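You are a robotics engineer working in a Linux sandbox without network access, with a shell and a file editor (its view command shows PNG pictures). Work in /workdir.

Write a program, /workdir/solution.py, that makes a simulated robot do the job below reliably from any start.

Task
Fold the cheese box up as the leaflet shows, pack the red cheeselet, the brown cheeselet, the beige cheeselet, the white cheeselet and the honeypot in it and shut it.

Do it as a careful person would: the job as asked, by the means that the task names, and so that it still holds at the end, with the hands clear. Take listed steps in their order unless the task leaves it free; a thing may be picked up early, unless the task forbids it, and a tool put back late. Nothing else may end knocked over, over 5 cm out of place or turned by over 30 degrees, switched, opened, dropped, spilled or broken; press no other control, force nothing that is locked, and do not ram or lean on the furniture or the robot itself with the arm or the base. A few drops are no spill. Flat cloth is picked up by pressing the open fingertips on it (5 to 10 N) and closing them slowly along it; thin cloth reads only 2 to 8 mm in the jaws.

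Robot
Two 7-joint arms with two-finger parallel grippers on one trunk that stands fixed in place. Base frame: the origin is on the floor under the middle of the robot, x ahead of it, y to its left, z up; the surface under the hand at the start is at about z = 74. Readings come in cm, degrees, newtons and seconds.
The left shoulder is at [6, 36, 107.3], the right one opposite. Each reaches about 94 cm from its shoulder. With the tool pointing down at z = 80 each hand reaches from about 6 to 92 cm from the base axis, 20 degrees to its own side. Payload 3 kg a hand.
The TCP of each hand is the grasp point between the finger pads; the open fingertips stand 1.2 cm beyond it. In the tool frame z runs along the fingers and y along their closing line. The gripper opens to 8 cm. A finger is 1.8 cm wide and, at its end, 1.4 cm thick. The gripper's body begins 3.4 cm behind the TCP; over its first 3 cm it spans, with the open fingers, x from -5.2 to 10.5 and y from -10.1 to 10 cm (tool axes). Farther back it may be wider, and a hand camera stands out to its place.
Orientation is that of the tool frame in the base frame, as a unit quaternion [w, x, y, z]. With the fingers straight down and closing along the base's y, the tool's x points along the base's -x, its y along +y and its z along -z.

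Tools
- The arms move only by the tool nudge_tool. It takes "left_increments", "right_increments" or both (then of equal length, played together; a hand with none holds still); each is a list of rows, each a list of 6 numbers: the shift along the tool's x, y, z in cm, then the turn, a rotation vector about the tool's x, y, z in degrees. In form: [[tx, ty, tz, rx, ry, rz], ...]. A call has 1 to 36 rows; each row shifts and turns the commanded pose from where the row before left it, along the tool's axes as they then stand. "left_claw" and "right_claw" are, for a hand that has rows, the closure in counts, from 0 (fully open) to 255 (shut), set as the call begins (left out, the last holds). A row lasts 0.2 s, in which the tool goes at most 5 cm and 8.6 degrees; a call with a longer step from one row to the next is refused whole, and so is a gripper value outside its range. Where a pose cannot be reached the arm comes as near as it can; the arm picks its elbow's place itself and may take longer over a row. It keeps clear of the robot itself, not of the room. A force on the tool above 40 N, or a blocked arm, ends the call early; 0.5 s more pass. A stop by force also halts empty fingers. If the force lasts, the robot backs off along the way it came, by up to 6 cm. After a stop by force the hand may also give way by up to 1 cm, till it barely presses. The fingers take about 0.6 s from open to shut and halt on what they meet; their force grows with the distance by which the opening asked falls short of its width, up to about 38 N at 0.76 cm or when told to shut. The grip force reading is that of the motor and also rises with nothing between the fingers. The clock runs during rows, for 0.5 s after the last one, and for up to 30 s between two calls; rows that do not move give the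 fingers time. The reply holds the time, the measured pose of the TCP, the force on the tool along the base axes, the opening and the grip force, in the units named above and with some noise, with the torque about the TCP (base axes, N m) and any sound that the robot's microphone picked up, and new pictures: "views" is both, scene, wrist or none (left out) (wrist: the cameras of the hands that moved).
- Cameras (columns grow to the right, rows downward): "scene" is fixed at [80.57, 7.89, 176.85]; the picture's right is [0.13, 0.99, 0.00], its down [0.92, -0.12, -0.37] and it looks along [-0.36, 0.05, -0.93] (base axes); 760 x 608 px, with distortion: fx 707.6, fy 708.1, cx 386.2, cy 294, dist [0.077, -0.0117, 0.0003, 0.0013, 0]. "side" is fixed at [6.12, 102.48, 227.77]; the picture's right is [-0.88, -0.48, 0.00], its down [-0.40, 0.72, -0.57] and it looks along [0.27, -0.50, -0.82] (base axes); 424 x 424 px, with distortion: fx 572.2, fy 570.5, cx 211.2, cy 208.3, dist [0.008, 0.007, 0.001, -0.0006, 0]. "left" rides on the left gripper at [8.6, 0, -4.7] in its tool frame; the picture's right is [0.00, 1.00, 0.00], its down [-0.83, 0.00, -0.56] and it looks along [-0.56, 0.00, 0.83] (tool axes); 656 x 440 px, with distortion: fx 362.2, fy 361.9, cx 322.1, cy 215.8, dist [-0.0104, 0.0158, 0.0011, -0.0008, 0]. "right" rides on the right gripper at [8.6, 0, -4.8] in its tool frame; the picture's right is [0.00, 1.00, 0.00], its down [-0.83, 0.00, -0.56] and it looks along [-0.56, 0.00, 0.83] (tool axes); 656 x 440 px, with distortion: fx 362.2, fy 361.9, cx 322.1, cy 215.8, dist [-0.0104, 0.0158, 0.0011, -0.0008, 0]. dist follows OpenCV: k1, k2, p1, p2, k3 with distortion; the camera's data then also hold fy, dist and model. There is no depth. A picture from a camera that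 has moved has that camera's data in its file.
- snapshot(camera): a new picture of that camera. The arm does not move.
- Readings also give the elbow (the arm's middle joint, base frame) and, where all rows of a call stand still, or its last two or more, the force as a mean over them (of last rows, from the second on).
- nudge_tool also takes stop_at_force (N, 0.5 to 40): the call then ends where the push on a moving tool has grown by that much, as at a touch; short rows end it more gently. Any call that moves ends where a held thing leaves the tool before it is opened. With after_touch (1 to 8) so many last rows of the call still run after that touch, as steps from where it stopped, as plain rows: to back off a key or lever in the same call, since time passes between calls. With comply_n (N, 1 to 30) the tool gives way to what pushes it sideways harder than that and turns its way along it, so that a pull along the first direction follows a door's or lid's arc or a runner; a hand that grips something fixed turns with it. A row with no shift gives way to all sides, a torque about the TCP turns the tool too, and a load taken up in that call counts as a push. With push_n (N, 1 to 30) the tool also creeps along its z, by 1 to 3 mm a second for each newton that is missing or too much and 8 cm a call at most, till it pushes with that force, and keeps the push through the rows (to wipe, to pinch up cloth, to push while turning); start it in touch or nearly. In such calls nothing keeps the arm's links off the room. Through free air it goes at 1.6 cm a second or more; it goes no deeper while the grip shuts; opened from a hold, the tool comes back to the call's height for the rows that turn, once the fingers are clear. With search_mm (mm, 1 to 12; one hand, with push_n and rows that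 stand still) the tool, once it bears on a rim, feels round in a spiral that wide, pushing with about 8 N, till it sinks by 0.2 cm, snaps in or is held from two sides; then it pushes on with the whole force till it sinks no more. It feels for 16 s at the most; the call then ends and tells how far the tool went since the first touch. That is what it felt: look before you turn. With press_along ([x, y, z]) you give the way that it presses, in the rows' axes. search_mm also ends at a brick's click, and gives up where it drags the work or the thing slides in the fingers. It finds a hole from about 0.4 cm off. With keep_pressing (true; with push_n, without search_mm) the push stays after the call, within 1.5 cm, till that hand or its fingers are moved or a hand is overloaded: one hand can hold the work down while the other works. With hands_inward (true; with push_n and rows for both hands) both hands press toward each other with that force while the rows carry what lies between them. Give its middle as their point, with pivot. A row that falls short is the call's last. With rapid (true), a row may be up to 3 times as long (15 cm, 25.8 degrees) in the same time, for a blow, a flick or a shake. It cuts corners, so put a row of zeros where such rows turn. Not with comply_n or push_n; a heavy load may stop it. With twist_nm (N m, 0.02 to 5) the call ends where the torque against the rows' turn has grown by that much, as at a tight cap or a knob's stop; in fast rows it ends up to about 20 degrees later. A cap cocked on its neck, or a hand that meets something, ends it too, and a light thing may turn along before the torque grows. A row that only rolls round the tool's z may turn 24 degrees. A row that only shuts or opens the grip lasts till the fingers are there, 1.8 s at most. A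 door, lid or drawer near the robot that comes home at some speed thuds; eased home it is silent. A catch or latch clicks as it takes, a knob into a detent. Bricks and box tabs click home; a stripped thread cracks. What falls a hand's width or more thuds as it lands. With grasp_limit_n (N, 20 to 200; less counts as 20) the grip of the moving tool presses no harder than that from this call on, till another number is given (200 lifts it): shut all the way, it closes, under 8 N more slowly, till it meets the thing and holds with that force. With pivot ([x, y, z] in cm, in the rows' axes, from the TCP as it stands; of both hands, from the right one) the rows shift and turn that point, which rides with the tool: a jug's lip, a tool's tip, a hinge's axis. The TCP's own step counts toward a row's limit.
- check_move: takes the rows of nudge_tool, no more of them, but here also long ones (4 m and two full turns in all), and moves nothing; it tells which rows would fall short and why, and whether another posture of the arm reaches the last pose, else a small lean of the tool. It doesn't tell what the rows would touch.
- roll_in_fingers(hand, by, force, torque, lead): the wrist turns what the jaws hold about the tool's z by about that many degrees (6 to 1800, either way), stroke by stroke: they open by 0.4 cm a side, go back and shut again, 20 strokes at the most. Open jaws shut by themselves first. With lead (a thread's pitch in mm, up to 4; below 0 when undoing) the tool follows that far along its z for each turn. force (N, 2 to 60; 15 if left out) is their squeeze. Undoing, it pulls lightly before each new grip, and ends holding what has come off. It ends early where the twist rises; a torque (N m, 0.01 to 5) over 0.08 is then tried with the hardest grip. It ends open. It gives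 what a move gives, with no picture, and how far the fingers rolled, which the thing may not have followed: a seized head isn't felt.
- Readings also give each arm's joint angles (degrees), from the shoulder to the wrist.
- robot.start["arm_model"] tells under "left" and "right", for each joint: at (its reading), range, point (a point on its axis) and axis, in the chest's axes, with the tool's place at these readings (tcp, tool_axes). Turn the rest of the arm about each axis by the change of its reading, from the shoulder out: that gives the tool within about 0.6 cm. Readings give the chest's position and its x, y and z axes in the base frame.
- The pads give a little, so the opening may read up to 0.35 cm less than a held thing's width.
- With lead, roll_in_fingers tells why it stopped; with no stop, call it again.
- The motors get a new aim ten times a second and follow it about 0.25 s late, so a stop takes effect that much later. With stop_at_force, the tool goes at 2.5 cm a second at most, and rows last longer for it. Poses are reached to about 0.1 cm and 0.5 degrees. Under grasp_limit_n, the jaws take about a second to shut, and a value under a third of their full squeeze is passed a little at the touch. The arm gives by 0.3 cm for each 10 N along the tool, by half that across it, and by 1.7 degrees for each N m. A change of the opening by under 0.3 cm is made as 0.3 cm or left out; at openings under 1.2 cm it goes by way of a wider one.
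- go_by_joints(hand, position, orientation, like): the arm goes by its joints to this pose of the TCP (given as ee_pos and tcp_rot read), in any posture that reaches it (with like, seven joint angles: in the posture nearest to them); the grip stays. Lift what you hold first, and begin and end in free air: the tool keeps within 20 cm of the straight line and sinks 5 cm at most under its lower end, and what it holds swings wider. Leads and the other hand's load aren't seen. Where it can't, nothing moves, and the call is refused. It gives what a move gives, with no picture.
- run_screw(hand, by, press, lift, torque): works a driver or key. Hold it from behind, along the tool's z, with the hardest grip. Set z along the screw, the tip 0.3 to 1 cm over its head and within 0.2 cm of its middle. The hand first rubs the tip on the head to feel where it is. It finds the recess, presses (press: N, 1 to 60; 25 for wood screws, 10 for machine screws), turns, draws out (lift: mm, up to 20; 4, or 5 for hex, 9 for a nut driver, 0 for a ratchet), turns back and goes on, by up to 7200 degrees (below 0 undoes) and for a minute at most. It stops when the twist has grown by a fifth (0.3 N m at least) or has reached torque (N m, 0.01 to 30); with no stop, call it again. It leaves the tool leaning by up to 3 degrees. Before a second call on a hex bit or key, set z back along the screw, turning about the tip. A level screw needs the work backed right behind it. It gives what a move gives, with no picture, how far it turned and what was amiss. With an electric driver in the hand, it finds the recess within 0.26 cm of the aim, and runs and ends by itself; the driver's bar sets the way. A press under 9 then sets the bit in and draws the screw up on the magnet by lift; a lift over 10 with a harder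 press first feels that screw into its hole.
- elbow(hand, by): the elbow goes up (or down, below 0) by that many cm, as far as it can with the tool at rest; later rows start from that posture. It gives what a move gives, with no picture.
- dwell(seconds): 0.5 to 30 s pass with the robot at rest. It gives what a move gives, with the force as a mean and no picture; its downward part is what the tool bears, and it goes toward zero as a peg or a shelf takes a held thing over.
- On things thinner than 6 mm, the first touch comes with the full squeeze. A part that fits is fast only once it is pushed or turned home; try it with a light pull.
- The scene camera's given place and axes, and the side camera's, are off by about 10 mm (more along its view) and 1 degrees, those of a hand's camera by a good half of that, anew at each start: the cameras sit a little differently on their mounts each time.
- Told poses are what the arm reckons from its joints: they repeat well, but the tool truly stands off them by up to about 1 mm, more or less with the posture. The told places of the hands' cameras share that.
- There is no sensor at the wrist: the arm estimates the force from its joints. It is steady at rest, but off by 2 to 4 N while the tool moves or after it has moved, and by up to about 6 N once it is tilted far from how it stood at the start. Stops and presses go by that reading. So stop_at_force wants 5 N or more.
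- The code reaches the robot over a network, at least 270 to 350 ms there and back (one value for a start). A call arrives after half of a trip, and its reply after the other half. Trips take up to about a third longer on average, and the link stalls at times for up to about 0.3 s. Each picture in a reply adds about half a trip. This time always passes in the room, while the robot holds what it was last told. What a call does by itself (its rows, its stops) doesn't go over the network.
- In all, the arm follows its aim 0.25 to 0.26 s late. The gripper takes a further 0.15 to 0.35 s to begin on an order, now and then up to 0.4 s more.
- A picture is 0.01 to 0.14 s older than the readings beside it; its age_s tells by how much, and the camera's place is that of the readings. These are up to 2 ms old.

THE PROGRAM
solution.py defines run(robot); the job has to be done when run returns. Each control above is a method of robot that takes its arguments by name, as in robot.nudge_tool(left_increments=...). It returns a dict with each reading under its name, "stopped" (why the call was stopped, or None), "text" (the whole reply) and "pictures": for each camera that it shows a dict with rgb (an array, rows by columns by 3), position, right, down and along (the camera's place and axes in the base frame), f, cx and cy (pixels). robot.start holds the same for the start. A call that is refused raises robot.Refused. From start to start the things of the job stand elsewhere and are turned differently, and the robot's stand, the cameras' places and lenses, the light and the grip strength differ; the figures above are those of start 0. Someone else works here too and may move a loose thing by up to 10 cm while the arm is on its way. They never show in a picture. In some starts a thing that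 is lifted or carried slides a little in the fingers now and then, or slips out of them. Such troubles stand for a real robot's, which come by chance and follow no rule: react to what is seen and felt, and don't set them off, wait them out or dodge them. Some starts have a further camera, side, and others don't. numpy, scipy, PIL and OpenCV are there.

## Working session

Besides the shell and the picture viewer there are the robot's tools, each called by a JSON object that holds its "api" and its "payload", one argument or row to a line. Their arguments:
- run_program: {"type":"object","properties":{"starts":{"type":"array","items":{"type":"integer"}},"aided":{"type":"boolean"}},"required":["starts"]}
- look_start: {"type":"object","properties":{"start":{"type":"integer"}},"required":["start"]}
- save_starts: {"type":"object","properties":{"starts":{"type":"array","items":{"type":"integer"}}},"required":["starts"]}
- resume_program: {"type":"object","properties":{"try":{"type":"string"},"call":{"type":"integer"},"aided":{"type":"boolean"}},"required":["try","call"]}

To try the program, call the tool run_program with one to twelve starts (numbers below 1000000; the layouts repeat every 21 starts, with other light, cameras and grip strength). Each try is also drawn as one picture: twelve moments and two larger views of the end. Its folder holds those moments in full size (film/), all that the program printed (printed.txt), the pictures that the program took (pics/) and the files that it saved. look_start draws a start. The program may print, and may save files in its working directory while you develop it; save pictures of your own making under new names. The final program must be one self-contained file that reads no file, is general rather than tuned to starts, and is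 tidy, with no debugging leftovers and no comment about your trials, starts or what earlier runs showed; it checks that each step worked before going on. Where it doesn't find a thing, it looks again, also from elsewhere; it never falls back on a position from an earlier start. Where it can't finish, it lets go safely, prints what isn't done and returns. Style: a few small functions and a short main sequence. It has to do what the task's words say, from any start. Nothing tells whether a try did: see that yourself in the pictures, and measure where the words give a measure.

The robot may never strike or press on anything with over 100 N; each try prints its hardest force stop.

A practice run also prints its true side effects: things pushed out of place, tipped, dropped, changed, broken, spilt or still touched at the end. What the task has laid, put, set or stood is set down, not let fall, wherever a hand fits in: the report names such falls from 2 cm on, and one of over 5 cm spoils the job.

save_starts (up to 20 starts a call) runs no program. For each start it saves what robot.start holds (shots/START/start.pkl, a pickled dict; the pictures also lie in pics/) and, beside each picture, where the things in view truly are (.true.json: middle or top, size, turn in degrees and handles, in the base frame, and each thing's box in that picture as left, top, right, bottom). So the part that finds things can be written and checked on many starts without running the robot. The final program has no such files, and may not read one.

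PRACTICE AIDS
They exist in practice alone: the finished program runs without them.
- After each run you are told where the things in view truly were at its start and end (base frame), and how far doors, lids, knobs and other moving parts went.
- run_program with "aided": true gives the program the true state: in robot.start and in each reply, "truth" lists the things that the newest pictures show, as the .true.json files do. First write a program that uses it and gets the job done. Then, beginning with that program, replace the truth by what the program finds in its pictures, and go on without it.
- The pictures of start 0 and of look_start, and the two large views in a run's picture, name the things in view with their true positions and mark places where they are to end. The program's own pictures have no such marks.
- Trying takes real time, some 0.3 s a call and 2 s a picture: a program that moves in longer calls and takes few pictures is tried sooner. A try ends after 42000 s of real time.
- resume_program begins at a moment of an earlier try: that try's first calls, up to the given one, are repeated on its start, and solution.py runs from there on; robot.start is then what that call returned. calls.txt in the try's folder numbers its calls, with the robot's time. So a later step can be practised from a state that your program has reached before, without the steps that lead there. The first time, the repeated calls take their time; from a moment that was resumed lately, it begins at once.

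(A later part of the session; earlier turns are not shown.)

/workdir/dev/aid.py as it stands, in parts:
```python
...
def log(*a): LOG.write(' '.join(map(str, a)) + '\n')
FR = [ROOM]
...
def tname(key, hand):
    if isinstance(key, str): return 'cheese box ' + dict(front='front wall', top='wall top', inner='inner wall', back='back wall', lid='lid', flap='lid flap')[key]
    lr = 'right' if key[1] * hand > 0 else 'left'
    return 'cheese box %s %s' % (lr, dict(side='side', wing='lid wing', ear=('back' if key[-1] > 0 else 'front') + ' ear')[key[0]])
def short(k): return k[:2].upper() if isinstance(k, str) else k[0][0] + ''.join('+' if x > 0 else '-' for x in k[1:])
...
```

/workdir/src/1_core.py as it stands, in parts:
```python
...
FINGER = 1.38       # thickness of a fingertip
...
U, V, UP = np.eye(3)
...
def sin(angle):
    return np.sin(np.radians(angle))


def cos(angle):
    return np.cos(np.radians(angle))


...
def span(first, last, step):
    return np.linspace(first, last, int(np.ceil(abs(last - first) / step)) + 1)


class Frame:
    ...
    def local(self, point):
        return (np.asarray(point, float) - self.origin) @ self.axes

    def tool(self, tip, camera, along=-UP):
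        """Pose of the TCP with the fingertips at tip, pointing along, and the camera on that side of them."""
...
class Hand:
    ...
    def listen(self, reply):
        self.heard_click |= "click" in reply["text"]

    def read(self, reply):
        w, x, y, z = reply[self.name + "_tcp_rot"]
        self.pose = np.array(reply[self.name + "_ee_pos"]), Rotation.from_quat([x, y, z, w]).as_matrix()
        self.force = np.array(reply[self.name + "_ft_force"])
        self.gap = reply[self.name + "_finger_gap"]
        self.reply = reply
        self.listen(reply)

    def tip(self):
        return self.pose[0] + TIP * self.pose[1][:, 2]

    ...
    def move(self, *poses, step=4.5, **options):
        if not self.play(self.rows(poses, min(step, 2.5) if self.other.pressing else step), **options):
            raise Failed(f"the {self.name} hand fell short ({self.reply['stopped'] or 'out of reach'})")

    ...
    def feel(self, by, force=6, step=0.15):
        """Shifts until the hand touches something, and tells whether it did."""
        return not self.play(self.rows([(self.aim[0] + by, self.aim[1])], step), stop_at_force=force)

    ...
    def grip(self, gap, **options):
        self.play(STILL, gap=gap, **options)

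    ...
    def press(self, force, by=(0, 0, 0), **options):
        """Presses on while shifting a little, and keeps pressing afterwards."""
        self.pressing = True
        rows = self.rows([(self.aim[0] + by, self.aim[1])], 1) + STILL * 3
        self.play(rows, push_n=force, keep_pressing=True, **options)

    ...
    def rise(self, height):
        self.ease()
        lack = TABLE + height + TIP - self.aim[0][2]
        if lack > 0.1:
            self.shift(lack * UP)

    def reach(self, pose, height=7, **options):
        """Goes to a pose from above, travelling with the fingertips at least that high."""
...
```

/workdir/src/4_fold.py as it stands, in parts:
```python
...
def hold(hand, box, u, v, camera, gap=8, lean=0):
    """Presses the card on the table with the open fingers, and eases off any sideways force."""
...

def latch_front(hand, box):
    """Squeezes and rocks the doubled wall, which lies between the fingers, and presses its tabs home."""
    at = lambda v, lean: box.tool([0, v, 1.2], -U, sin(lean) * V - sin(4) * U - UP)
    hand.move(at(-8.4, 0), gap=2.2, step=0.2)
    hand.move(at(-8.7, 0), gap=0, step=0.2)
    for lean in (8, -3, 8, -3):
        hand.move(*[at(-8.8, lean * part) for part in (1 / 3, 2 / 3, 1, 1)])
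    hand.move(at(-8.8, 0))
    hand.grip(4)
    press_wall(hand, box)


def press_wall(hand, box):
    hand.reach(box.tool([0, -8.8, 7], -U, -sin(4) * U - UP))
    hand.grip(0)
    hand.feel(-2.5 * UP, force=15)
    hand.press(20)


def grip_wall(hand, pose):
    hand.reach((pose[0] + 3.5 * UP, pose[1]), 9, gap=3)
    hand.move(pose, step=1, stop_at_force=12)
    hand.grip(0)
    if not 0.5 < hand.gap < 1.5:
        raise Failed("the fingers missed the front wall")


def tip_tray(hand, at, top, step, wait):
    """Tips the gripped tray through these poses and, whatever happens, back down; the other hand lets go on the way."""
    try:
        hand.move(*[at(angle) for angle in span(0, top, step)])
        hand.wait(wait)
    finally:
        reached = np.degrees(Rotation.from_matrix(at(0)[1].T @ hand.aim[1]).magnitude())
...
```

```bash
cd /workdir && for s in 52 49; do echo == $s; n=$(grep -n "> roll_front" runs/083_start$s/log.txt | head -1 | cut -d: -f1); sed -n "$((n-1)),$((n+42))p" runs/083_start$s/log.txt | sed -E 's/  +/ /g; s/\[ /[/g; s/ \]/]/g; s/ q \[[^]]*\]//; s/STOP stopped in row ([0-9]+)[^:]*: the force on the tool changed.*/TOUCH\1/; s/ tip//; s/ oF \[[^]]*\]//' | cut -c1-170; done
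```

```text
== 52
RES look #344 t870 [53.7 4.4 181.4] err [0.1 -0.1 0.4] FR=18 s-~81 
RES > roll_front
#345 t879 R 11 [0.16 15.64 6.93] err [0.16 0.14 -0.07] r0.4 F [2.2 1.4 -0.7] g7.99/0 
#346 t881 R 2 [0.04 15.46 1.52] err [0.04 -0.04 0.02] r0.2 F [0.8 -0.1 -0.5] g7.99/0 
#347 t884 R 14 [-0.02 15.45 0.29] err [-0.02 -0.05 0.79] r0.1 F [0.6 -1. 0.2] g7.99/0 TOUCH12
#348 t886 R 4 [-0.01 15.45 0.27] err [0.01 0. -0.02] r0.2 F [-3.1 2.2 14.9] g7.99/0 
#349 t887 R 4 [-0.01 15.45 0.27] err [0.07 -0.04 -0.02] r0.3 F [0.7 0.4 11.7] g7.99/0 
#350 t889 R 4 [-0.01 15.44 0.27] err [0.06 -0.06 -0.02] r0.2 F [-3.1 2.4 15.1] g7.99/0 
#351 t892 L 11 [-0.01 -23.82 11.95] err [-0.01 0.02 -0.05] r0.2 F [0.3 -0.3 0.6] g3.27/0 
#352 t894 L 5 [0.04 -23.89 1.21] err [0.04 -0.05 -0.03] r0.3 F [-0.4 -1.7 2.6] g3.27/0 
#354 t904 L 39 [0.1 -8.04 5.75] err [0.1 -0.12 0.45] r0.4 F [-3.8 -6.5 14.1] g3.21/0 
#355 t905 L 4 [0.09 -8.05 5.54] err [0.09 -0.13 0.74] r0.6 F [-4.7 -6.9 21.2] g3.21/0 
#356 t908 L 8 [0.08 -8.01 5.55] err [0.07 -0.08 0.25] r0.2 F [-0.1 -3.8 7.4] g3.27/0 
#357 t909 L 4 [0.1 -8. 5.27] err [0.09 -0.07 0.47] r0.3 F [-3.1 -5.8 14.2] g3.24/0 
#358 t913 L 14 [0.1 -7.93 5.48] err [0.09 -0. 0.18] r0.2 F [0.2 -1.3 6.6] g3.29/0 
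#359 t915 L 4 [0.07 -7.96 5.05] err [0.06 -0.03 0.25] r0.3 F [-1.3 -1.6 6.8] g3.29/0 
#360 t917 L 8 [0.09 -8. 5.45] err [0.08 -0.07 0.15] r0.2 F [-1.5 -1.1 5.1] g3.27/0 
#361 t922 L 21 [0.13 -8.06 1.77] err [0.13 -0.03 0.17] r0.3 F [1.3 -0.3 4.5] g3.32/1 
#362 t924 R 2 [-0.02 15.52 1.19] err [-0.01 0.08 -0.58] r0.1 F [1.5 0. -0.4] g7.99/0 
#363 t925 R 3 [-0.03 15.49 12.97] err [-0.01 -0.03 -0.03] r0.2 F [0.7 1.6 -2.5] g7.99/0 
#364 t926 L 3 [0.16 -8.3 1.56] err [0.15 0.09 0.36] r0.3 F [-2.3 -0.2 10.1] g2.38/8 
#365 t928 L 2 [0.14 -8.5 1.53] err [0.13 0.17 0.33] r1.3 F [-2.2 0.9 10.1] g2.02/31 
#366 t931 L 4 [0.14 -8.87 1.53] err [0.13 -0.07 0.33] r0.3 F [-2.9 -2.1 8.6] g1.40/30 
#367 t933 L 5 [0.22 -8.88 1.42] err [0.22 -0.1 0.22] r0.8 F [1.8 -2.7 9.8] g0.92/35 
#368 t935 L 4 [0.14 -8.9 1.44] err [0.13 -0.1 0.24] r0.3 F [-1.8 -0.5 8.4] g0.92/36 
#369 t936 L 5 [0.18 -8.83 1.41] err [0.18 -0.04 0.21] r0.8 F [0.1 -2.1 4.6] g0.92/35 
#370 t938 L 1 [0.19 -8.85 1.42] err [0.19 -0.04 0.22] r0.5 F [0.5 -0.6 5.1] g0.92/35 
#371 t939 L 1 [0.17 -8.84 1.44] err [0.16 -0.04 0.24] r0.5 F [-0.6 -0.3 1.4] g4.02/0 
#372 t941 L 2 [0.07 -8.89 7.01] err [0.07 -0.09 0.01] r0.4 F [-0.1 -1.9 2.2] g4.02/0 
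#373 t942 L 1 [0.06 -8.88 6.97] err [0.06 -0.08 -0.03] r0.4 F [-0.1 -2. 2.3] g4.02/0 
#374 t943 L 1 [0.06 -8.86 6.98] err [0.05 -0.06 -0.02] r0.5 F [-0.3 -1.9 1.9] g4.02/0 
#375 t945 L 1 [0.05 -8.85 6.99] err [0.04 -0.05 -0.01] r0.5 F [-0.2 -1.7 1.7] g0.00/26 
#376 t949 L 17 [0.08 -8.7 5.2] err [0.07 0.1 0.7] r0.5 F [0.8 -1.2 4.7] g0.00/26 TOUCH17
#377 t951 L 4 [0.06 -8.68 5.12] err [-0.03 0.02 -0.08] r0.4 F [-3.1 -2.4 20.9] g0.00/26 
#378 t953 R 5 [-0.09 15.52 24.01] err [-0.07 -0. 0.01] r0.0 F [0.7 -0.2 -0.8] g7.99/0 
#379 t956 R 11 [-2.65 37.35 30.06] err [-0.02 -0.02 0.06] r0.3 F [0.9 -0.5 -1.7] g7.99/0 
#380 t957 L 2 [0.05 -8.9 5.89] err [-0. -0.22 -0.73] r0.4 F [0. -1.9 1.7] g0.00/26 
#381 t958 L 1 [-0.01 -8.83 7.05] err [-0.06 0.08 0.05] r0.1 F [0.6 -0.5 1.9] g0.00/26 
#382 t960 L 4 [0.04 -8.81 23.97] err [-0.01 0.09 -0.03] r0.0 F [-0.6 -1.6 1.] g0.00/26 
#383 t963 L 11 [-0.92 -28.48 30.13] err [0.06 0.12 0.13] r0.5 F [-1. -0.1 2.] g7.99/0 
RES look #385 t963 [53.8 4.4 181.7] err [0.1 -0.1 -0.3] FR=52 TO=54(+54) IN=64(-77) s-~91 e--=87(-6) s+~89 e+-=86(+2) 
RES > roll_front
#386 t979 R 11 [0.07 15.5 6.93] err [0.07 -0.01 -0.07] r0.1 F [0.7 0.4 1.1] g7.99/0 
#387 t980 R 2 [0.08 15.52 1.49] err [0.08 0.02 -0.01] r0.1 F [0.8 -0.7 -1.3] g7.99/0 
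== 49
RES look #374 t894 [55.1 4.2 -174.4] err [0.1 -0.1 -0.4] FR=19 e+-=75(+2) 
RES > roll_front
#375 t904 R 11 [-0. 15.59 6.96] err [0. 0.09 -0.04] r0.4 F [0.3 -1.6 -1.] g7.99/0 
#376 t905 R 2 [-0.08 15.48 1.46] err [-0.08 -0.02 -0.04] r0.1 F [-0. -1.8 0.4] g7.99/0 
#377 t908 R 14 [-0.02 15.52 0.3] err [-0.02 0.01 0.8] r0.2 F [0.1 -1.3 -0.1] g7.99/0 TOUCH12
#378 t910 R 4 [-0.01 15.5 0.28] err [0.01 -0.01 -0.02] r0.1 F [-4.1 1. 12.7] g7.99/0 
#379 t911 R 4 [-0. 15.5 0.28] err [0.09 -0.03 -0.02] r0.3 F [-2. 0.7 14.] g7.99/0 
#380 t913 R 4 [-0. 15.5 0.28] err [0.13 -0.04 -0.02] r0.3 F [-2.1 0.6 14.] g7.99/0 
#381 t916 L 12 [0. -23.77 11.99] err [0.01 -0.02 -0.01] r0.7 F [2.6 -0.8 1.5] g3.37/0 
#382 t918 L 5 [0.04 -23.71 1.71] err [0.04 0.04 0.07] r0.3 F [0.7 -0.9 2.] g3.37/0 
#384 t927 L 39 [-0.01 -7.94 5.99] err [-0.02 -0.02 0.69] r0.7 F [-2.2 -7.5 16.8] g3.22/0 
#385 t929 L 4 [0.01 -7.93 5.79] err [-0. -0.03 0.99] r1.3 F [-5.3 -9.3 24.8] g3.18/0 
#386 t931 L 8 [0.01 -7.93 5.89] err [-0. -0.02 0.59] r0.7 F [-0.7 -5.8 12.] g3.26/0 
#387 t933 L 4 [-0.01 -7.95 5.64] err [-0.02 -0.04 0.84] r1.0 F [-3.5 -6. 19.2] g3.22/0 
#388 t936 L 14 [-0.04 -7.88 5.68] err [-0.05 0.04 0.38] r0.5 F [0.1 -2.2 6.2] g3.33/0 
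#389 t938 L 4 [-0.05 -7.87 5.33] err [-0.06 0.05 0.53] r0.6 F [0.3 -2.1 9.8] g3.33/0 
#390 t940 L 8 [-0.05 -7.88 5.58] err [-0.06 0.04 0.28] r0.5 F [1.2 -0.2 4.5] g3.37/0 
#391 t945 L 21 [-0.06 -7.91 1.73] err [-0.06 0.11 0.13] r0.5 F [0.6 -0.1 3.6] g3.37/1 
#392 t947 R 2 [-0.15 15.55 1.12] err [-0.15 0.05 -0.66] r0.3 F [0. -1.1 -1.7] g7.99/0 
#393 t948 R 3 [-0.15 15.62 13.02] err [0. 0.07 0.02] r0.1 F [1.9 0.6 -1.1] g7.99/0 
#394 t950 L 3 [0.02 -8.36 1.44] err [0.01 0.03 0.24] r0.6 F [0.9 -0.8 4.7] g2.26/3 
#395 t952 L 2 [-0. -8.76 1.3] err [-0.01 -0.06 0.1] r0.4 F [1.2 -0.3 -0.8] g0.89/24 
#396 t953 L 4 [-0.01 -8.8 1.33] err [-0.02 0.01 0.13] r0.5 F [0.9 -1.9 0.6] g0.89/24 
#397 t955 L 5 [-0.03 -8.82 1.32] err [-0.04 -0.03 0.12] r0.8 F [2.9 -0.3 3.] g0.93/24 
#398 t956 L 4 [0.05 -8.79 1.32] err [0.04 0.01 0.12] r0.4 F [1.8 -1.6 1.] g0.89/24 
#399 t958 L 5 [0.04 -8.83 1.38] err [0.03 -0.04 0.18] r0.8 F [2.1 -1.9 2.6] g0.93/24 
#400 t959 L 1 [-0.02 -8.77 1.28] err [-0.03 0.04 0.08] r0.4 F [0.9 0.1 0.2] g0.89/24 
#401 t961 L 1 [0. -8.82 1.22] err [-0. -0.02 0.02] r0.4 F [1.5 -0.8 1.1] g4.03/1 
#402 t963 L 2 [-0.07 -8.88 6.99] err [-0.08 -0.08 -0.01] r0.4 F [1.9 -0.9 -1.1] g4.22/5 
#403 t964 L 1 [-0.07 -8.8 7.06] err [-0.08 0. 0.06] r0.4 F [1.4 -1.6 -1.2] g4.18/6 
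#404 t966 L 1 [0.05 -8.83 7.06] err [0.06 -0.03 0.06] r0.2 F [2.3 -1.4 0.6] g4.18/7 
#405 t968 L 1 [0.04 -8.8 7.04] err [0.05 0. 0.04] r0.4 F [1.8 -0.8 -0.7] g1.96/20 
#406 t972 L 17 [0.03 -8.89 4.46] err [0.03 -0.09 -0.04] r0.3 F [1. -2.1 1.2] g0.89/24 
#407 t973 L 4 [-0.09 -8.81 2.81] err [-0.08 -0.01 -1.69] r0.3 F [1.7 -0.5 0.9] g0.89/24 
#408 t975 R 5 [-0.13 15.65 24.04] err [0.02 0.09 0.04] r0.0 F [-0.2 -0. -0.9] g7.99/0 
#409 t978 R 11 [-6.72 36.79 29.93] err [-0.04 0.06 -0.07] r0.5 F [-0.3 -0.6 -0.9] g7.99/0 
#410 t979 L 2 [-0.25 -8.89 2.77] err [-0.16 -0.08 -1.54] r0.2 F [1.1 -2. -0.8] g0.89/24 
#411 t980 L 1 [-0.24 -8.9 7.02] err [0.01 -0.02 0.02] r0.0 F [0.9 -1.7 0.5] g0.89/25 
#412 t982 L 4 [-0.19 -8.88 24.03] err [0.06 0.01 0.03] r0.0 F [1.2 -1.4 0.7] g0.89/24 
#413 t985 L 12 [-0.21 -28.96 30.04] err [0.06 -0.02 0.04] r0.5 F [1.5 -1.2 0.] g7.99/0 ['heard: thud']
RES look #415 t985 [53.3 15. -185.7] err [0. -0.1 0.3] FR=51 TO=33(-11) IN=73(+12) s-=85 e--=83(+7) s+=87 e+-=84(+6) 
RES > roll_front
#416 t1000 R 12 [-0.04 15.6 6.93] err [-0.03 0.1 -0.07] r0.5 F [1.4 -0.1 -0.6] g7.99/0 
#417 t1001 R 2 [0.02 15.51 1.47] err [0.02 0.01 -0.03] r0.1 F [0.1 -0.6 -1.9] g7.99/0 
```

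```bash
cd /workdir && grep -n "heard\|click" runs/083_*/log.txt runs/081_*/log.txt runs/076_*/log.txt | sed -E 's/  +/ /g; s/\[ /[/g; s/ \]/]/g; s/ q \[[^]]*\]//; s/STOP stopped in row ([0-9]+)[^:]*: the force on the tool changed[^[]*/TOUCH\1/; s/ tip//; s/ oF \[[^]]*\]//; s/runs.//; s/log.txt:[0-9]+://' | cut -c1-190; ls runs/083_start52; sed -n 370,380p runs/083_start52/calls.txt | cut -c1-200
```

```text
083_start43/#427 t1043 L 17 [-0.05 -8.76 5.33] err [-0.05 0.04 0.83] r0.3 F [-1.3 0.8 1.6] g0.00/21 TOUCH17['heard: click, click']
083_start48/RES PRINT To click the tabs home: the left hand fell short (stopped in row 6 (left hand): the force on the tool changed by as much as was asked; the commanded pose now lies on th
083_start48/RES PRINT To click the tabs home: the left hand fell short (stopped in row 7 (left hand): the force on the tool changed by as much as was asked; the commanded pose now lies on th
083_start48/RES PRINT Stopped: could not click the tabs home. Not done: fold the tray, fold the lid, pack the box, shut the box.
083_start49/#413 t985 L 12 [-0.21 -28.96 30.04] err [0.06 -0.02 0.04] r0.5 F [1.5 -1.2 0.] g7.99/0 ['heard: thud']
083_start50/#403 t981 L 17 [0.05 -8.79 5.26] err [0.04 0.02 0.76] r0.4 F [1.3 0.1 -0.4] g0.00/18 TOUCH17['heard: click, click']
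083_start51/#442 t1105 L 17 [-0.08 -8.7 5.28] err [-0.09 0.1 0.78] r0.4 F [-0.3 -0.5 1.6] g0.00/22 TOUCH17['heard: click, click']
083_start53/#346 t862 L 17 [0.06 -8.66 5.33] err [0.06 0.14 0.83] r0.1 F [-0.8 0.1 2.6] g0.00/31 TOUCH16['heard: click, click']
083_start55/#417 t1024 R 17 [0.06 -8.63 5.26] err [0.05 0.17 0.76] r0.3 F [1.4 1.2 5.2] g0.00/24 TOUCH17['heard: click, click']
083_start56/#396 t1017 L 17 [0.04 -8.81 5.28] err [0.05 -0.01 0.78] r0.4 F [1.4 1.3 2.9] g0.00/20 TOUCH16['heard: click, click']
083_start60/#376 t924 L 5 [-0.05 -8.72 1.43] err [-0.05 0.06 0.23] r0.9 F [-1. -0.5 10.8] g0.95/41 ['heard: click, click']
083_start61/#405 t1012 R 12 [1.17 -29.18 30.08] err [0.07 0.03 0.08] r0.5 F [-0.4 0.5 0.6] g7.99/0 ['heard: thud']
081_start23/#419 t1057 L 17 [0.07 -8.72 5.37] err [0.07 0.07 0.87] r0.3 F [0.3 1.1 3.5] g0.00/30 TOUCH17['heard: click, click']
081_start29/#428 t1068 L 17 [0.03 -8.83 5.28] err [0.03 -0.03 0.78] r0.1 F [1.9 -0.9 1.2] g0.00/15 TOUCH17['heard: click, click']
081_start33/#367 t961 L 5 [0.13 -8.81 1.49] err [0.12 -0.03 0.29] r1.0 F [-0. -0.6 4.3] g0.96/41 ['heard: click, click']
081_start36/#361 t900 R 17 [-0.07 -8.72 5.28] err [-0.08 0.08 0.78] r0.6 F [-0.6 0.5 0.7] g0.00/24 TOUCH17['heard: click, click']
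081_start37/#377 t932 R 17 [0.16 -8.72 5.33] err [0.15 0.06 0.83] r0.7 F [-0.7 1.1 2.] g0.00/22 TOUCH17['heard: click, click']
081_start39/#408 t1002 L 17 [0.07 -8.69 5.27] err [0.06 0.1 0.77] r0.4 F [-1.9 -2.7 3.] g0.00/25 TOUCH17['heard: click, click']
076_start0/#427 t942 R 17 [-0.04 -8.65 5.3] err [-0.05 0.15 0.8] r0.2 F [2.4 1.8 5.5] g0.00/27 TOUCH17['heard: click, click']
076_start17/#404 t885 L 17 [0. -8.82 5.29] err [0. -0.02 0.79] r0.4 F [3.3 0.1 1.9] g0.00/18 TOUCH16['heard: click, click']
076_start19/#385 t894 R 17 [0.03 -8.76 5.28] err [0.02 0.03 0.78] r0.4 F [-0.5 -1.8 2.4] g0.00/31 TOUCH17['heard: click, click']
076_start3/#395 t876 L 17 [-0.01 -8.73 5.3] err [-0.01 0.06 0.8] r0.6 F [-0.5 -0.9 1.8] g0.00/28 TOUCH17['heard: click, click']
076_start4/#413 t884 L 17 [0.02 -8.76 5.29] err [0.01 0.05 0.79] r0.7 F [0.5 0.5 0.5] g0.00/18 TOUCH17['heard: click, click']
076_start5/#428 t894 L 17 [-0.03 -8.67 5.28] err [-0.04 0.13 0.78] r0.6 F [-0.8 -1.6 0.2] g0.00/22 TOUCH17['heard: click, click']
calls.txt
film
film.png
log.txt
pics
printed.txt
shots.pkl
solution.py
states.pkl
370 937.6 s nudge_tool
371 939.4 s nudge_tool
372 940.8 s nudge_tool
373 941.9 s nudge_tool
374 942.9 s nudge_tool
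375 944.6 s nudge_tool
376 949.0 s nudge_tool
377 950.7 s nudge_tool
378 952.7 s nudge_tool
379 955.9 s nudge_tool
380 957.2 s nudge_tool
```

```bash
cd /workdir && for s in 44 48 61; do echo == $s; n=$(grep -n "> roll_front" runs/083_start$s/log.txt | head -1 | cut -d: -f1); sed -n "$((n-1))p;$((n+9)),$((n+42))p" runs/083_start$s/log.txt | sed -E 's/  +/ /g; s/\[ /[/g; s/ \]/]/g; s/ q \[[^]]*\]//; s/STOP stopped in row ([0-9]+)[^:]*: the force on the tool changed.*/TOUCH\1/; s/ tip//; s/ oF \[[^]]*\]//; s/ err \[[^]]*\]//' | cut -c1-170; done
```

```text
== 44
RES look #405 t992 [54.8 3.7 180.6] FR=22 TO=1(-2) e+-=73(-3) 
#415 t1025 L 38 [-0.02 -8.11 5.91] r0.6 F [-6.4 -7.7 13.2] g3.23/0 
#416 t1026 L 4 [0.01 -8.09 5.71] r0.9 F [-8.3 -9.8 21.5] g3.20/0 
#417 t1029 L 8 [-0.03 -8. 5.83] r0.6 F [-3.5 -4.5 9.2] g3.28/0 
#418 t1030 L 4 [-0.01 -8.01 5.58] r0.6 F [-4.6 -5.5 15.3] g3.26/0 
#419 t1034 L 14 [-0.07 -7.9 5.55] r0.5 F [-3.2 1.1 3.4] g3.33/0 
#420 t1035 L 4 [-0.05 -7.87 5.21] r0.5 F [-2.7 2.2 5.8] g3.35/1 
#421 t1038 L 8 [-0.04 -7.93 5.55] r0.4 F [-2.6 -0.5 2.2] g3.33/0 
#422 t1043 L 21 [-0.03 -8.01 1.85] r0.5 F [-0.8 -0.1 4.5] g3.35/2 
#423 t1044 R 2 [-0.04 15.67 1.21] r0.3 F [2.4 1.9 0.8] g8.01/0 
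#424 t1046 R 3 [-0.08 15.68 12.96] r0.1 F [0.1 1.1 0.8] g8.01/0 
#425 t1047 L 3 [0.01 -8.25 1.64] r0.7 F [-1.1 3.9 10.4] g2.35/10 
#426 t1049 L 2 [0.07 -8.55 1.65] r1.5 F [-2.5 1.8 9.1] g1.96/33 
#427 t1051 L 4 [0.06 -8.86 1.67] r0.7 F [-2.9 0.1 11.] g1.34/30 
#428 t1053 L 5 [0.06 -8.84 1.57] r0.9 F [-2.7 -2. 6.1] g0.92/37 
#429 t1055 L 4 [0.02 -8.92 1.59] r0.6 F [-1.4 -2.1 8.2] g0.92/37 
#430 t1057 L 5 [0.05 -8.81 1.56] r1.0 F [-2.1 -1. 8.9] g0.92/37 
#431 t1058 L 1 [0.05 -8.81 1.57] r0.6 F [-0.9 1.8 7.8] g0.92/37 
#432 t1059 L 1 [0.04 -8.83 1.6] r0.6 F [-1.5 0.2 0.7] g4.01/1 
#433 t1060 L 2 [-0.01 -8.87 7.03] r0.6 F [0.2 0.2 -0.8] g4.01/0 
#434 t1062 L 1 [-0.01 -8.88 7.03] r0.4 F [0.1 0.4 -0.8] g4.01/0 
#435 t1062 L 1 [-0.05 -8.82 7.03] r0.3 F [-0. 0.5 -1.4] g4.01/0 
#436 t1064 L 1 [-0.08 -8.79 7.01] r0.3 F [-0.7 1.1 -1.3] g0.00/28 
#437 t1068 L 17 [0.01 -8.68 5.25] r0.5 F [-0.1 1.8 3.6] g0.00/28 TOUCH17
#438 t1070 L 4 [-0.02 -8.65 5.16] r0.2 F [-3.9 -0.9 21.7] g0.00/27 
#439 t1072 R 5 [-0.09 15.62 24.05] r0.0 F [1.3 1. 0.] g8.01/0 
#440 t1074 R 11 [-1.24 36.66 30.09] r0.4 F [1.7 0.4 1.] g8.01/0 
#441 t1076 L 2 [-0.02 -8.85 5.92] r0.6 F [0.4 1.2 1.6] g0.00/27 
#442 t1077 L 1 [-0.07 -8.78 6.96] r0.1 F [-0.5 -0.4 -0.2] g0.00/28 
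#443 t1078 L 4 [-0.11 -8.74 23.93] r0.2 F [-1.1 0.2 -1.] g0.00/27 
#444 t1081 L 11 [-0.72 -29.14 30.1] r0.3 F [-1.9 0.2 0.2] g7.97/0 
RES look #446 t1081 [54.7 3.7 180.5] FR=53 TO=54(+51) IN=64(-76) s-~91 e--=88 s+~88 e+-=86(+2) 
RES > roll_front
#447 t1098 R 11 [0.23 15.44 7.05] r0.4 F [2.9 0.9 2.3] g8.01/0 
#448 t1099 R 2 [-0.01 15.61 1.43] r0.4 F [0.7 2.8 2.] g8.01/0 
== 48
RES look #379 t951 [53.1 4.1 183.1] FR=19 w+=1(+2) 
#389 t987 L 39 [-0.07 -8.01 5.84] r0.5 F [-5.5 -6.9 12.8] g3.20/0 
#390 t988 L 4 [-0.04 -7.99 5.66] r0.7 F [-6.7 -7.1 21.5] g3.20/0 
#391 t991 L 8 [-0.05 -8.03 5.7] r0.3 F [-2.3 -6.1 9.] g3.24/0 
#392 t992 L 4 [-0.08 -7.99 5.49] r0.4 F [-3.5 -6.5 15.4] g3.20/0 
#393 t996 L 14 [-0.07 -7.91 5.51] r0.2 F [-2.9 -0.4 5.] g3.31/0 
#394 t998 L 4 [-0.08 -7.84 5.18] r0.4 F [-4. 0.8 7.3] g3.31/0 
#395 t1000 L 8 [-0.07 -7.92 5.58] r0.2 F [-0.5 -0.4 4.] g3.31/0 
#396 t1006 L 21 [-0.07 -8. 1.76] r0.4 F [-0.3 0.6 2.9] g3.31/1 
#397 t1007 R 2 [-0.07 15.58 1.09] r0.2 F [-0. -1.2 -1.4] g8.00/0 
#398 t1009 R 3 [-0.07 15.58 13.] r0.2 F [0.2 -1.9 -2.] g8.00/0 
#399 t1010 L 3 [-0.06 -8.37 1.47] r0.7 F [-0.4 -0. 5.9] g2.30/8 
#400 t1012 L 2 [-0.08 -8.56 1.49] r1.2 F [-1.9 -2.2 7.6] g1.83/27 
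#401 t1014 L 4 [-0.07 -8.9 1.48] r0.3 F [-1.2 -1.5 7.4] g1.33/26 
#402 t1016 L 5 [0.01 -8.85 1.4] r0.9 F [-0.3 -1.7 7.1] g0.94/28 
#403 t1018 L 4 [-0.05 -8.87 1.42] r0.4 F [-1.1 -2.6 7.3] g0.94/27 
#404 t1020 L 5 [-0.01 -8.78 1.37] r0.8 F [-0.5 -0.4 5.8] g0.94/27 
#405 t1021 L 1 [-0.09 -8.91 1.39] r0.2 F [-0.5 1.1 3.3] g0.94/28 
#406 t1024 L 1 [-0.11 -8.95 1.39] r0.1 F [-0.6 -0.1 0.2] g4.02/0 
#407 t1025 L 2 [-0.07 -8.84 6.99] r0.1 F [-1.5 -0.3 1.2] g4.02/0 
#408 t1026 L 1 [-0.06 -8.86 6.99] r0.1 F [-1.5 -0.4 1.] g4.02/0 
#409 t1027 L 1 [-0.03 -8.76 6.99] r0.1 F [-1.9 -0.9 1.1] g4.02/0 
#410 t1029 L 1 [-0.02 -8.76 6.99] r0.1 F [-1.5 -1. 1.3] g0.00/23 
#411 t1033 L 17 [0.02 -8.77 5.41] r0.0 F [-1.6 -1. 2.1] g0.00/23 TOUCH17
#412 t1035 L 4 [0.02 -8.77 5.34] r0.5 F [-3.8 -3. 20.6] g0.00/24 
#413 t1036 R 5 [-0.09 15.59 23.99] r0.2 F [0.2 -1.4 -1.5] g8.00/0 
#414 t1040 R 11 [-3.12 37.07 30.07] r0.3 F [-1. -1.2 -1.4] g8.00/0 
#415 t1041 L 2 [-0.07 -8.76 6.04] r0.7 F [-1.9 -0.5 1.1] g0.00/24 
#416 t1042 L 1 [-0.05 -8.81 7.] r0.1 F [-1.3 -1.1 -0.1] g0.00/23 
#417 t1044 L 4 [-0.01 -8.87 23.94] r0.2 F [-0. -1. -0.6] g0.00/24 
#418 t1047 L 12 [0.42 -29.01 29.94] r0.3 F [-1.6 -0.3 0.8] g7.96/0 
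RES look #420 t1047 [53.1 4.1 182.9] FR=90 TO=70(+13) IN=108(-28) s-~91 e--=90 s+~91 e+-=90 w+=1(+2) 
RES > latch_again
#421 t1063 L 12 [0.04 -8.65 6.93] r0.5 F [-1. -0.4 0.] g3.98/0 
#422 t1064 L 1 [0.01 -8.55 7.06] r0.4 F [-1. 0.2 0.3] g3.98/0 
== 61
RES look #366 t918 [56.1 -3.8 -4.3] FR=19 e+-=75(-3) 
#376 t952 R 40 [-0.03 -8.02 5.93] r1.0 F [-3.2 -7.7 14.9] g3.22/0 
#377 t954 R 4 [-0.03 -7.99 5.74] r1.3 F [-5.6 -7.7 21.4] g3.22/0 
#378 t956 R 8 [-0.09 -7.97 5.8] r1.0 F [-3.6 -2.9 9.9] g3.26/0 
#379 t958 R 4 [-0.08 -7.95 5.59] r1.0 F [-5.4 -4.6 15.9] g3.26/0 
#380 t962 R 14 [-0.1 -7.92 5.57] r0.8 F [-1.6 1. 4.7] g3.29/0 
#381 t963 R 4 [-0.09 -7.84 5.26] r0.9 F [-3.8 0.9 7.7] g3.33/0 
#382 t966 R 8 [-0.11 -7.92 5.58] r0.7 F [-1.8 -0.4 3.6] g3.29/0 
#383 t971 R 21 [-0.07 -8.03 1.75] r0.7 F [-0.8 0.8 2.9] g3.33/0 
#384 t972 L 2 [-0.04 15.63 1.09] r0.1 F [0.5 -0.7 0.4] g7.99/0 
#385 t974 L 3 [-0.04 15.69 13.02] r0.2 F [1. -0.2 0.] g7.99/0 
#386 t975 R 3 [-0.01 -8.41 1.31] r0.6 F [-3. 1.3 3.2] g1.96/2 
#387 t976 R 2 [0.01 -8.75 1.29] r0.7 F [-2.1 -1.4 5.] g0.93/40 
#388 t978 R 4 [-0.04 -8.84 1.33] r0.5 F [-1.6 -0. 0.7] g0.93/40 
#389 t980 R 5 [0.03 -8.87 1.3] r1.0 F [-1.1 -1.4 2.8] g0.93/40 
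#390 t982 R 4 [0.04 -8.89 1.34] r0.7 F [-2.2 0.6 1.3] g0.93/40 
#391 t984 R 5 [0.03 -8.87 1.31] r0.9 F [-0.6 -0.1 1.7] g0.93/40 
#392 t985 R 1 [0.01 -8.84 1.32] r0.7 F [-2.8 0.4 0.9] g0.93/40 
#393 t987 R 1 [-0.1 -8.94 1.17] r0.6 F [-0.3 0.2 0.8] g4.03/0 
#394 t990 R 2 [-0.13 -8.91 7.05] r0.6 F [0.2 0. 0.] g4.07/5 
#395 t991 R 1 [-0.13 -8.91 7.05] r0.6 F [0. -0.2 0.] g4.07/4 
#396 t992 R 1 [0.08 -8.75 7.02] r0.4 F [-3. 0.7 -0.3] g4.07/4 
#397 t994 R 1 [0.04 -8.73 6.97] r0.5 F [-0.3 -0.5 -1.4] g0.89/39 
#398 t998 R 17 [0.09 -8.83 4.49] r0.5 F [-0.9 0.4 0.2] g0.89/40 
#399 t1000 R 4 [-0.15 -8.72 2.06] r0.4 F [-0.9 -1.1 1.4] g0.89/40 
#400 t1002 L 5 [0.01 15.63 24.04] r0.0 F [0.9 0.8 -0.4] g7.99/0 
#401 t1005 L 11 [-3.98 36.58 30.12] r0.3 F [1.2 1. 1.6] g7.99/0 
#402 t1006 R 2 [-0.21 -8.76 2.06] r0.4 F [-0.9 -0.1 0.1] g0.89/40 
#403 t1007 R 2 [-0.21 -8.82 7.05] r0.0 F [-1.2 -1.5 1.2] g0.89/40 
#404 t1009 R 4 [-0.25 -8.74 24.01] r0.2 F [-0.8 -1.7 -0.3] g0.89/40 
#405 t1012 R 12 [1.17 -29.18 30.08] r0.5 F [-0.4 0.5 0.6] g7.99/0 ['heard: thud']
RES look #407 t1012 [53.7 -15.4 9.5] FR=51(-2) TO=42(+55) IN=69(-69) s-=86 e--=84(+5) s+=87(+4) e+-=85 w+=1 whi[-1. -0.1]
RES > roll_front
#408 t1028 L 12 [0.17 15.53 6.83] r0.8 F [0.5 0.4 1.7] g7.99/0 
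#409 t1029 L 2 [0.07 15.37 1.57] r0.6 F [-0.4 1. 1.6] g7.99/0 
```

```bash
cd /workdir
cat > dev/x_roll.py <<'EOF'


def T(bench, tag):
    hand = bench.front
    r = bench.robot.r.snapshot(camera='scene'); bench.robot.n += 1
    S = {t['name']: t for t in r['truth']}
    keys = ['front', 'top', 'inner', ('side', -1), ('side', 1), ('ear', -1, -1), ('ear', 1, -1)]
    if any(tname(k, bench.box.hand) not in S for k in keys[:3]):
        r = bench.robot.r.snapshot(camera=hand.name); bench.robot.n += 1
        S.update({t['name']: t for t in r['truth']})
    b = S.get('cheese box', {})
    hand.listen(r)
    log('RES T', tag, 'tip', FR[0].local(hand.tip())[1:], 'F', (hand.force @ FR[0].axes).round(0)[1:], 'g%.2f' % hand.gap, 'box', FR[0].local(b['centre']).round(1)[:2] if b else '', b.get('tilt') or '',
        ' '.join('%s=%.0f' % (short(k), S[tname(k, bench.box.hand)]['now']) for k in keys if tname(k, bench.box.hand) in S), 'CLICK' if hand.heard_click else '')


def roll_front(bench):
    box, hand = bench.box, bench.front
    at = lambda v, z: box.tool([0, v - 1.65 - FINGER, z], -U)
    up = lambda angle: at(-9.15 - 10.2 * cos(angle), 10.2 * sin(angle) - 0.95)
    over = lambda first, last: [at(-8.8 + 3.9 * sin(angle), 5.3 + 3.9 * cos(angle)) for angle in span(first, last, 5)]
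    hold(bench.rear, box, 0, 15.5, -U)
    start = min(box.angle["front"], 60) - 6
    hand.reach((up(start)[0] - 1.7 * box.axes @ V, up(start)[1]), 12, gap=3.3)
    T(bench, 'begin')
    hand.move(*[up(angle) for angle in span(start, 96, 4)])
    T(bench, 'up')
    hand.move(*over(10, 90))
    T(bench, 'over')
    for back in (75, 60, 75):
        hand.move(at(-4.9, 4.8), step=0.15)
        hand.move(*over(90, back), *over(back, 90))
    T(bench, 'pumped')
    hand.move(at(-4.9, 4.8), at(-5, 4.2), at(-5, 1.6), step=0.2, stop_at_force=20)
    T(bench, 'down')
    bench.rear.rise(13)
    at = lambda v, lean, z=1.2: box.tool([0, v, z], -U, sin(lean) * V - sin(4) * U - UP)
    hand.move(at(-8.4, 0), gap=2.2, step=0.2)
    T(bench, '2.2')
    hand.move(at(-8.7, 0), gap=0, step=0.2)
    T(bench, 'shut')
    for lean in (8, -3, 8, -3):
        hand.move(*[at(-8.8, lean * part) for part in (1 / 3, 2 / 3, 1, 1)])
    hand.move(at(-8.8, 0))
    T(bench, 'rocked')
    hand.grip(1.3)
    T(bench, 'loose')
    for z in (1.0, 0.8, 0.6, 0.4, 0.2, 0.0):
        hand.move(at(-8.8, 0, z), step=0.1)
        T(bench, 'z%.1f' % z)
        if hand.force[2] > 22: break
    hand.grip(0)
    T(bench, 'shut')
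    hand.grip(1.3)
    T(bench, 'loose')
    hand.move(at(-8.8, 0, 1.5), step=0.2)
    hand.grip(4)
    T(bench, 'open')
    raise SystemExit


_run2 = run
def run(robot):
    try: _run2(robot)
    except SystemExit: pass
EOF
dev/build aid 083_start49 374 dev/x_roll.py
```

```text
(no output)
```

{"api": "resume_program", "payload": {
  "try": "083_start49",
  "call": 374,
  "aided": true
}}

```text
start 49: the program ran to its end; ended at 1152 s after 125 calls; force stops 1, the hardest at 43 N; side effects: none; picture: runs/084_start49/film.png
truly, at the start (base frame, cm): cheese box middle [61.2, 8.2, 74.1], turned -165.0 degrees; red cheeselet middle [42.5, -0.3, 75.2], turned -17.0 degrees; cheese box inside top [61.2, 8.1, 74.3], turned -165.0 degrees; brown cheeselet middle [90.2, 23.3, 75.2], turned -26.0 degrees; beige cheeselet middle [51.7, 33.2, 75.2], turned -36.0 degrees; white cheeselet middle [70.3, -33.7, 75.2], turned 69.0 degrees; honeypot middle [60.3, -35.2, 75.5], turned -33.0 degrees; cheese box right front ear middle [47.5, 16.8, 74.1], turned to -0.0 degrees (shut 90.0, open 0.0); cheese box lid flap middle [69.7, -24.0, 74.1], turned to 0.0 degrees (shut 90.0, open 0.0); cheese box right lid wing middle [57.3, -16.6, 74.1], turned to 0.0 degrees (shut 90.0, open 0.0); cheese box wall top middle [57.5, 22.2, 74.1], turned to -0.0 degrees (shut 90.0, open 0.0); cheese box front wall middle [58.2, 19.5, 74.1], turned to -0.0 degrees (shut 90.0, open 0.0); cheese box inner wall middle [56.8, 24.8, 74.1], turned to 0.0 degrees (shut 90.0, open 0.0); cheese box lid middle [67.0, -13.7, 74.1], turned to 0.0 degrees (shut 90.0, open 0.0); cheese box right side middle [50.4, 5.4, 74.1], turned to 0.0 degrees (shut 90.0, open 0.0);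 cheese box left lid wing middle [76.8, -11.5, 74.1], turned to 0.0 degrees (shut 90.0, open 0.0)
truly, at the end (base frame, cm): cheese box middle [57.2, 5.3, 74.2], turned -168.0 degrees; red cheeselet middle [59.2, 37.1, 75.2], turned -14.0 degrees; cheese box inside top [57.3, 5.2, 74.3], turned -168.0 degrees; brown cheeselet middle [90.2, 23.3, 75.2], turned -26.0 degrees; beige cheeselet middle [49.0, 37.1, 75.2], turned -36.0 degrees; white cheeselet middle [70.2, -41.0, 75.2], turned 100.0 degrees; honeypot middle [60.0, -41.1, 75.5], turned -33.0 degrees; cheese box front wall middle [55.3, 14.3, 76.6], turned to 89.4 degrees (shut 90.0, open 0.0); cheese box inner wall middle [55.5, 13.6, 76.6], turned to 89.7 degrees (shut 90.0, open 0.0); cheese box wall top middle [55.4, 14.0, 79.1], turned to 89.5 degrees (shut 90.0, open 0.0); cheese box left front ear middle [61.0, 15.2, 76.6], turned to 89.6 degrees (shut 90.0, open 0.0); cheese box right front ear middle [49.8, 12.8, 76.6], turned to 89.6 degrees (shut 90.0, open 0.0); cheese box left side middle [65.7, 7.2, 76.6], turned to 89.7 degrees (shut 90.0, open 0.0); cheese box right side middle [48.7, 3.5, 76.6], turned to 89.2 degrees (shut 90.0, open 0.0); cheese box right back ear middle [53.0, -6.5, 76.6], turned to 47.1 degrees (shut 90.0, open 0.0); cheese box left back ear middle [66.0, -3.7, 76.6], turned to 47.0 degrees (shut 90.0, open 0.0)
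truly, parts that move: cheese box right front ear turns from 90 (shut) to 0 (open) degrees: -0 at the start, -13.4 to 145.4 on the way, 89.6 at the end; cheese box lid flap turns from 90 (shut) to 0 (open) degrees: 0 at the start, 0 to 2 on the way, 1.3 at the end; cheese box right lid wing turns from 90 (shut) to 0 (open) degrees: 0 at the start, 0 to 1.4 on the way, 1.3 at the end; cheese box wall top turns from 90 (shut) to 0 (open) degrees: -0 at the start, -2.2 to 97.2 on the way, 89.5 at the end; cheese box front wall turns from 90 (shut) to 0 (open) degrees: -0 at the start, -0.8 to 94.2 on the way, 89.4 at the end; cheese box inner wall turns from 90 (shut) to 0 (open) degrees: 0 at the start, -1.4 to 106.4 on the way, 89.7 at the end; cheese box lid turns from 90 (shut) to 0 (open) degrees: 0 at the start, -2.3 to 3.5 on the way, -0.1 at the end; cheese box right side turns from 90 (shut) to 0 (open) degrees: 0 at the start, 0 to 142.5 on the way, 89.2 at the end
To fold the panel ('side', -1): the right hand fell short (stopped in row 22 (right hand): the force on the tool passed its limit at 43 N (the readings are from after the stop); the commanded pose is now the measured one).
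```

```bash
cd /workdir; grep "^RES" runs/084_start49/log.txt | sed -E 's/  +/ /g; s/\[ /[/g; s/ \]/]/g' | cut -c1-200
```

```text
RES > raise_side 1 160 15
RES look #397 t952 [52.1 3.9 -181.3] err [0.1 -0.1 -0.3] FR=7 s+~89 e+-=75(-3) 
RES > raise_side -1 160 15
RES PRINT To fold the panel ('side', -1): the right hand fell short (stopped in row 22 (right hand): the force on the tool passed its limit at 43 N (the readings are from after the stop); the commande
RES look #418 t999 [57.1 5.5 -168.2] err [0. -0.1 -0.2] s-~86 e+-=75(-3) 
RES > start_front
RES look #444 t1060 [57.1 5.4 -168.2] err [-0. -0.1 -0.2] FR=23 TO=1(-2) s-~82 e--=75(-2) s+~81 e+-=75(-3) 
RES T begin tip [-23.51 2.4] F [-0. 1.] g3.26 box [0. -0.1] FR=23 TO=1 IN=1 
RES T up tip [-11.12 9.3] F [-2. -0.] g3.22 box [0. -0.1] 2 FR=91 TO=8 IN=7 e--=92 e+-=92 
RES T over tip [-7.99 5.92] F [-9. 14.] g3.11 box [0. -0.1] FR=94 TO=54 IN=23 e--=116 e+-=118 
RES T pumped tip [-7.82 5.58] F [-2. 4.] g3.26 box [0. -0.1] FR=90 TO=55 IN=35 e--=94 e+-=94 
RES T down tip [-7.87 1.8] F [0. 3.] g3.29 box [0. -0.1] FR=88 TO=97 IN=48 e--=90 e+-=90 
RES T 2.2 tip [-8.24 1.53] F [1. 6.] g2.29 box [0. -0.] FR=89 TO=97 IN=62 s-=90 s+=90 e--=90 e+-=90 
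RES T shut tip [-8.46 1.53] F [-0. 7.] g2.04 box [0.1 -0.2] FR=89 TO=88 IN=74 s-=89 s+=90 e--=90 e+-=90 
RES T rocked tip [-8.76 1.37] F [-2. 4.] g0.93 box [0.1 0.1] FR=90 TO=76 IN=104 s-=89 s+=90 e--=90 e+-=90 
RES T loose tip [-8.74 1.27] F [-0. 0.] g1.33 box [0.1 -0.] FR=90 TO=77 IN=102 s-=89 s+=90 e--=90 e+-=90 
RES T z1.0 tip [-8.78 1.13] F [-1. 0.] g1.33 box [0.1 -0.] FR=90 TO=77 IN=102 s-=89 s+=90 e--=90 e+-=90 
RES T z0.8 tip [-8.75 0.88] F [-2. 0.] g1.33 box [0.1 -0.] FR=90 TO=77 IN=102 s-=89 s+=90 e--=90 e+-=90 
RES T z0.6 tip [-8.76 0.74] F [-0. 2.] g1.33 box [0.1 -0.] FR=90 TO=80 IN=99 s-=89 s+=90 e--=90 e+-=90 
RES T z0.4 tip [-8.71 0.73] F [-2. 9.] g1.33 box [0.1 -0.] FR=90 TO=80 IN=99 s-=89 s+=90 e--=90 e+-=90 
RES T z0.2 tip [-8.69 0.71] F [-1. 12.] g1.33 box [0.1 -0.] FR=90 TO=81 IN=98 s-=89 s+=90 e--=91 e+-=90 
RES T z0.0 tip [-8.61 0.66] F [-3. 16.] g1.33 box [0.1 -0.] FR=90 TO=87 IN=92 s-=89 s+=90 e--=91 e+-=90 
RES T shut tip [-8.66 0.62] F [-4. 13.] g0.93 box [0.2 0.1] FR=90 TO=90 IN=91 s-=89 s+=90 e--=90 e+-=90 
RES T loose tip [-8.65 0.63] F [-1. -0.] g1.26 box [0.1 0.2] FR=89 TO=89 IN=90 s-=89 s+=90 e--=90 e+-=90 
RES T open tip [-8.79 1.53] F [-2. 1.] g3.92 box [0.1 0.1] FR=89 TO=90 IN=90 s-=89 s+=90 e--=90 e+-=90 
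```

```bash
cd /workdir && grep -c heard runs/084_start49/log.txt; grep heard runs/084_start49/log.txt | cut -c1-300; tail -32 runs/084_start49/log.txt | grep -v "^RES" | sed -E 's/  +/ /g; s/\[ /[/g; s/ \]/]/g; s/ q \[[^]]*\]//; s/ oF \[[^]]*\]//' | cut -c1-150; ls runs/084_start49/pics | tail -5
```

```text
0
#468 t1117 R 3 tip [-0.15 15.68 13.11] err [0.03 0.01 0.11] r0.1 F [-0.9 -0.7 -1.3] g7.99/0 
#469 t1118 L 3 tip [0.04 -8.24 1.53] err [0.03 0.15 0.33] r0.6 F [1.2 1.2 6.3] g2.29/5 
#471 t1120 L 2 tip [0.04 -8.46 1.53] err [0.03 0.22 0.33] r1.2 F [1.4 -0.3 6.6] g2.04/22 
#473 t1123 L 4 tip [0.04 -8.75 1.55] err [0.04 0.05 0.34] r0.3 F [0.8 -1.4 5.] g1.55/23 
#474 t1125 L 5 tip [0.08 -8.72 1.5] err [0.08 0.05 0.3] r1.1 F [-1.2 -4.3 9.3] g1.44/20 
#475 t1126 L 4 tip [0.06 -8.78 1.42] err [0.05 0.02 0.22] r0.3 F [-0.6 -2.6 5.5] g0.93/24 
#476 t1128 L 5 tip [0.08 -8.72 1.38] err [0.08 0.06 0.18] r0.7 F [0.9 -1.2 5.2] g0.93/24 
#477 t1129 L 1 tip [0.05 -8.76 1.37] err [0.04 0.04 0.17] r0.3 F [1.7 -1.6 4.] g0.93/24 
#479 t1131 L 1 tip [0.04 -8.74 1.27] err [0.04 0.06 0.07] r0.2 F [0.3 -0. 0.] g1.33/0 
#481 t1133 L 3 tip [0.08 -8.78 1.13] err [0.08 0.03 0.13] r0.2 F [0.7 -0.7 0.2] g1.33/0 
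#483 t1135 L 3 tip [0.05 -8.75 0.88] err [0.04 0.05 0.08] r0.2 F [0.4 -1.5 0.1] g1.33/0 
#485 t1137 L 3 tip [0.02 -8.76 0.74] err [0.01 0.04 0.14] r0.3 F [1.6 -0.1 2.] g1.33/0 
#487 t1138 L 2 tip [0.02 -8.71 0.73] err [0.01 0.08 0.33] r0.3 F [-1.6 -1.6 8.7] g1.33/0 
#489 t1140 L 3 tip [0.05 -8.69 0.71] err [0.04 0.11 0.51] r0.6 F [-1.1 -1.2 12.4] g1.33/0 
#491 t1142 L 3 tip [0.06 -8.61 0.66] err [0.05 0.18 0.66] r0.8 F [0.5 -2.7 15.9] g1.33/1 
#493 t1144 L 1 tip [0.07 -8.66 0.62] err [0.06 0.13 0.62] r0.8 F [0.5 -3.7 13.] g0.93/24 
#495 t1147 L 1 tip [0.03 -8.65 0.63] err [0.01 0.14 0.63] r0.9 F [0.2 -0.8 -0.3] g1.26/0 
#497 t1150 L 8 tip [0.05 -8.78 1.53] err [0.05 0.02 0.03] r0.1 F [0.4 -1.9 0.7] g1.26/0 
#498 t1151 L 1 tip [0.05 -8.79 1.53] err [0.05 0.01 0.03] r0.1 F [0.7 -2. 0.7] g3.92/0 
549_scene.png
551_scene.json
551_scene.png
554_scene.json
554_scene.png
```

```bash
cd /workdir && python3 - <<'EOF'
s=open('dev/x_roll.py').read()
a=s.index("def roll_front"); b=s.index("_run2 = run")
s=s[:a]+'''def latch_front(hand, box):
    at = lambda v, lean=0, z=1.2: box.tool([0, v, z], -U, sin(lean) * V - sin(4) * U - UP)
    T(BENCH[0], 'down')
    hand.move(at(-8.4), gap=2.2, step=0.2)
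    hand.move(at(-8.7), gap=0, step=0.2)
    for lean in (8, -3, 8, -3):
        hand.move(*[at(-8.8, lean * part) for part in (1 / 3, 2 / 3, 1, 1)])
    hand.move(at(-8.8))
    T(BENCH[0], 'rocked')
    for force in (20, 25, 28):
        hand.grip(1.3)
        hand.feel(-0.7 * UP, force=10)
        hand.press(force)
        hand.grip(0)
        log('RES', force, hand.heard_click, box.local(hand.tip()), hand.force, hand.gap)
        hand.grip(1.3)
        hand.aim, hand.pressing = hand.pose, False
        hand.move(at(-8.8), step=0.3)
        T(BENCH[0], 'pressed')
        if hand.heard_click:
            break
    hand.grip(4)
    T(BENCH[0], 'open')
    raise SystemExit


BENCH = []
def fold_tray(bench):
    BENCH.append(bench)
    roll_front(bench)


'''+s[b:]
open('dev/x_roll.py','w').write(s)
EOF
dev/build aid 083_start49 374 dev/x_roll.py
```

```text
(no output)
```

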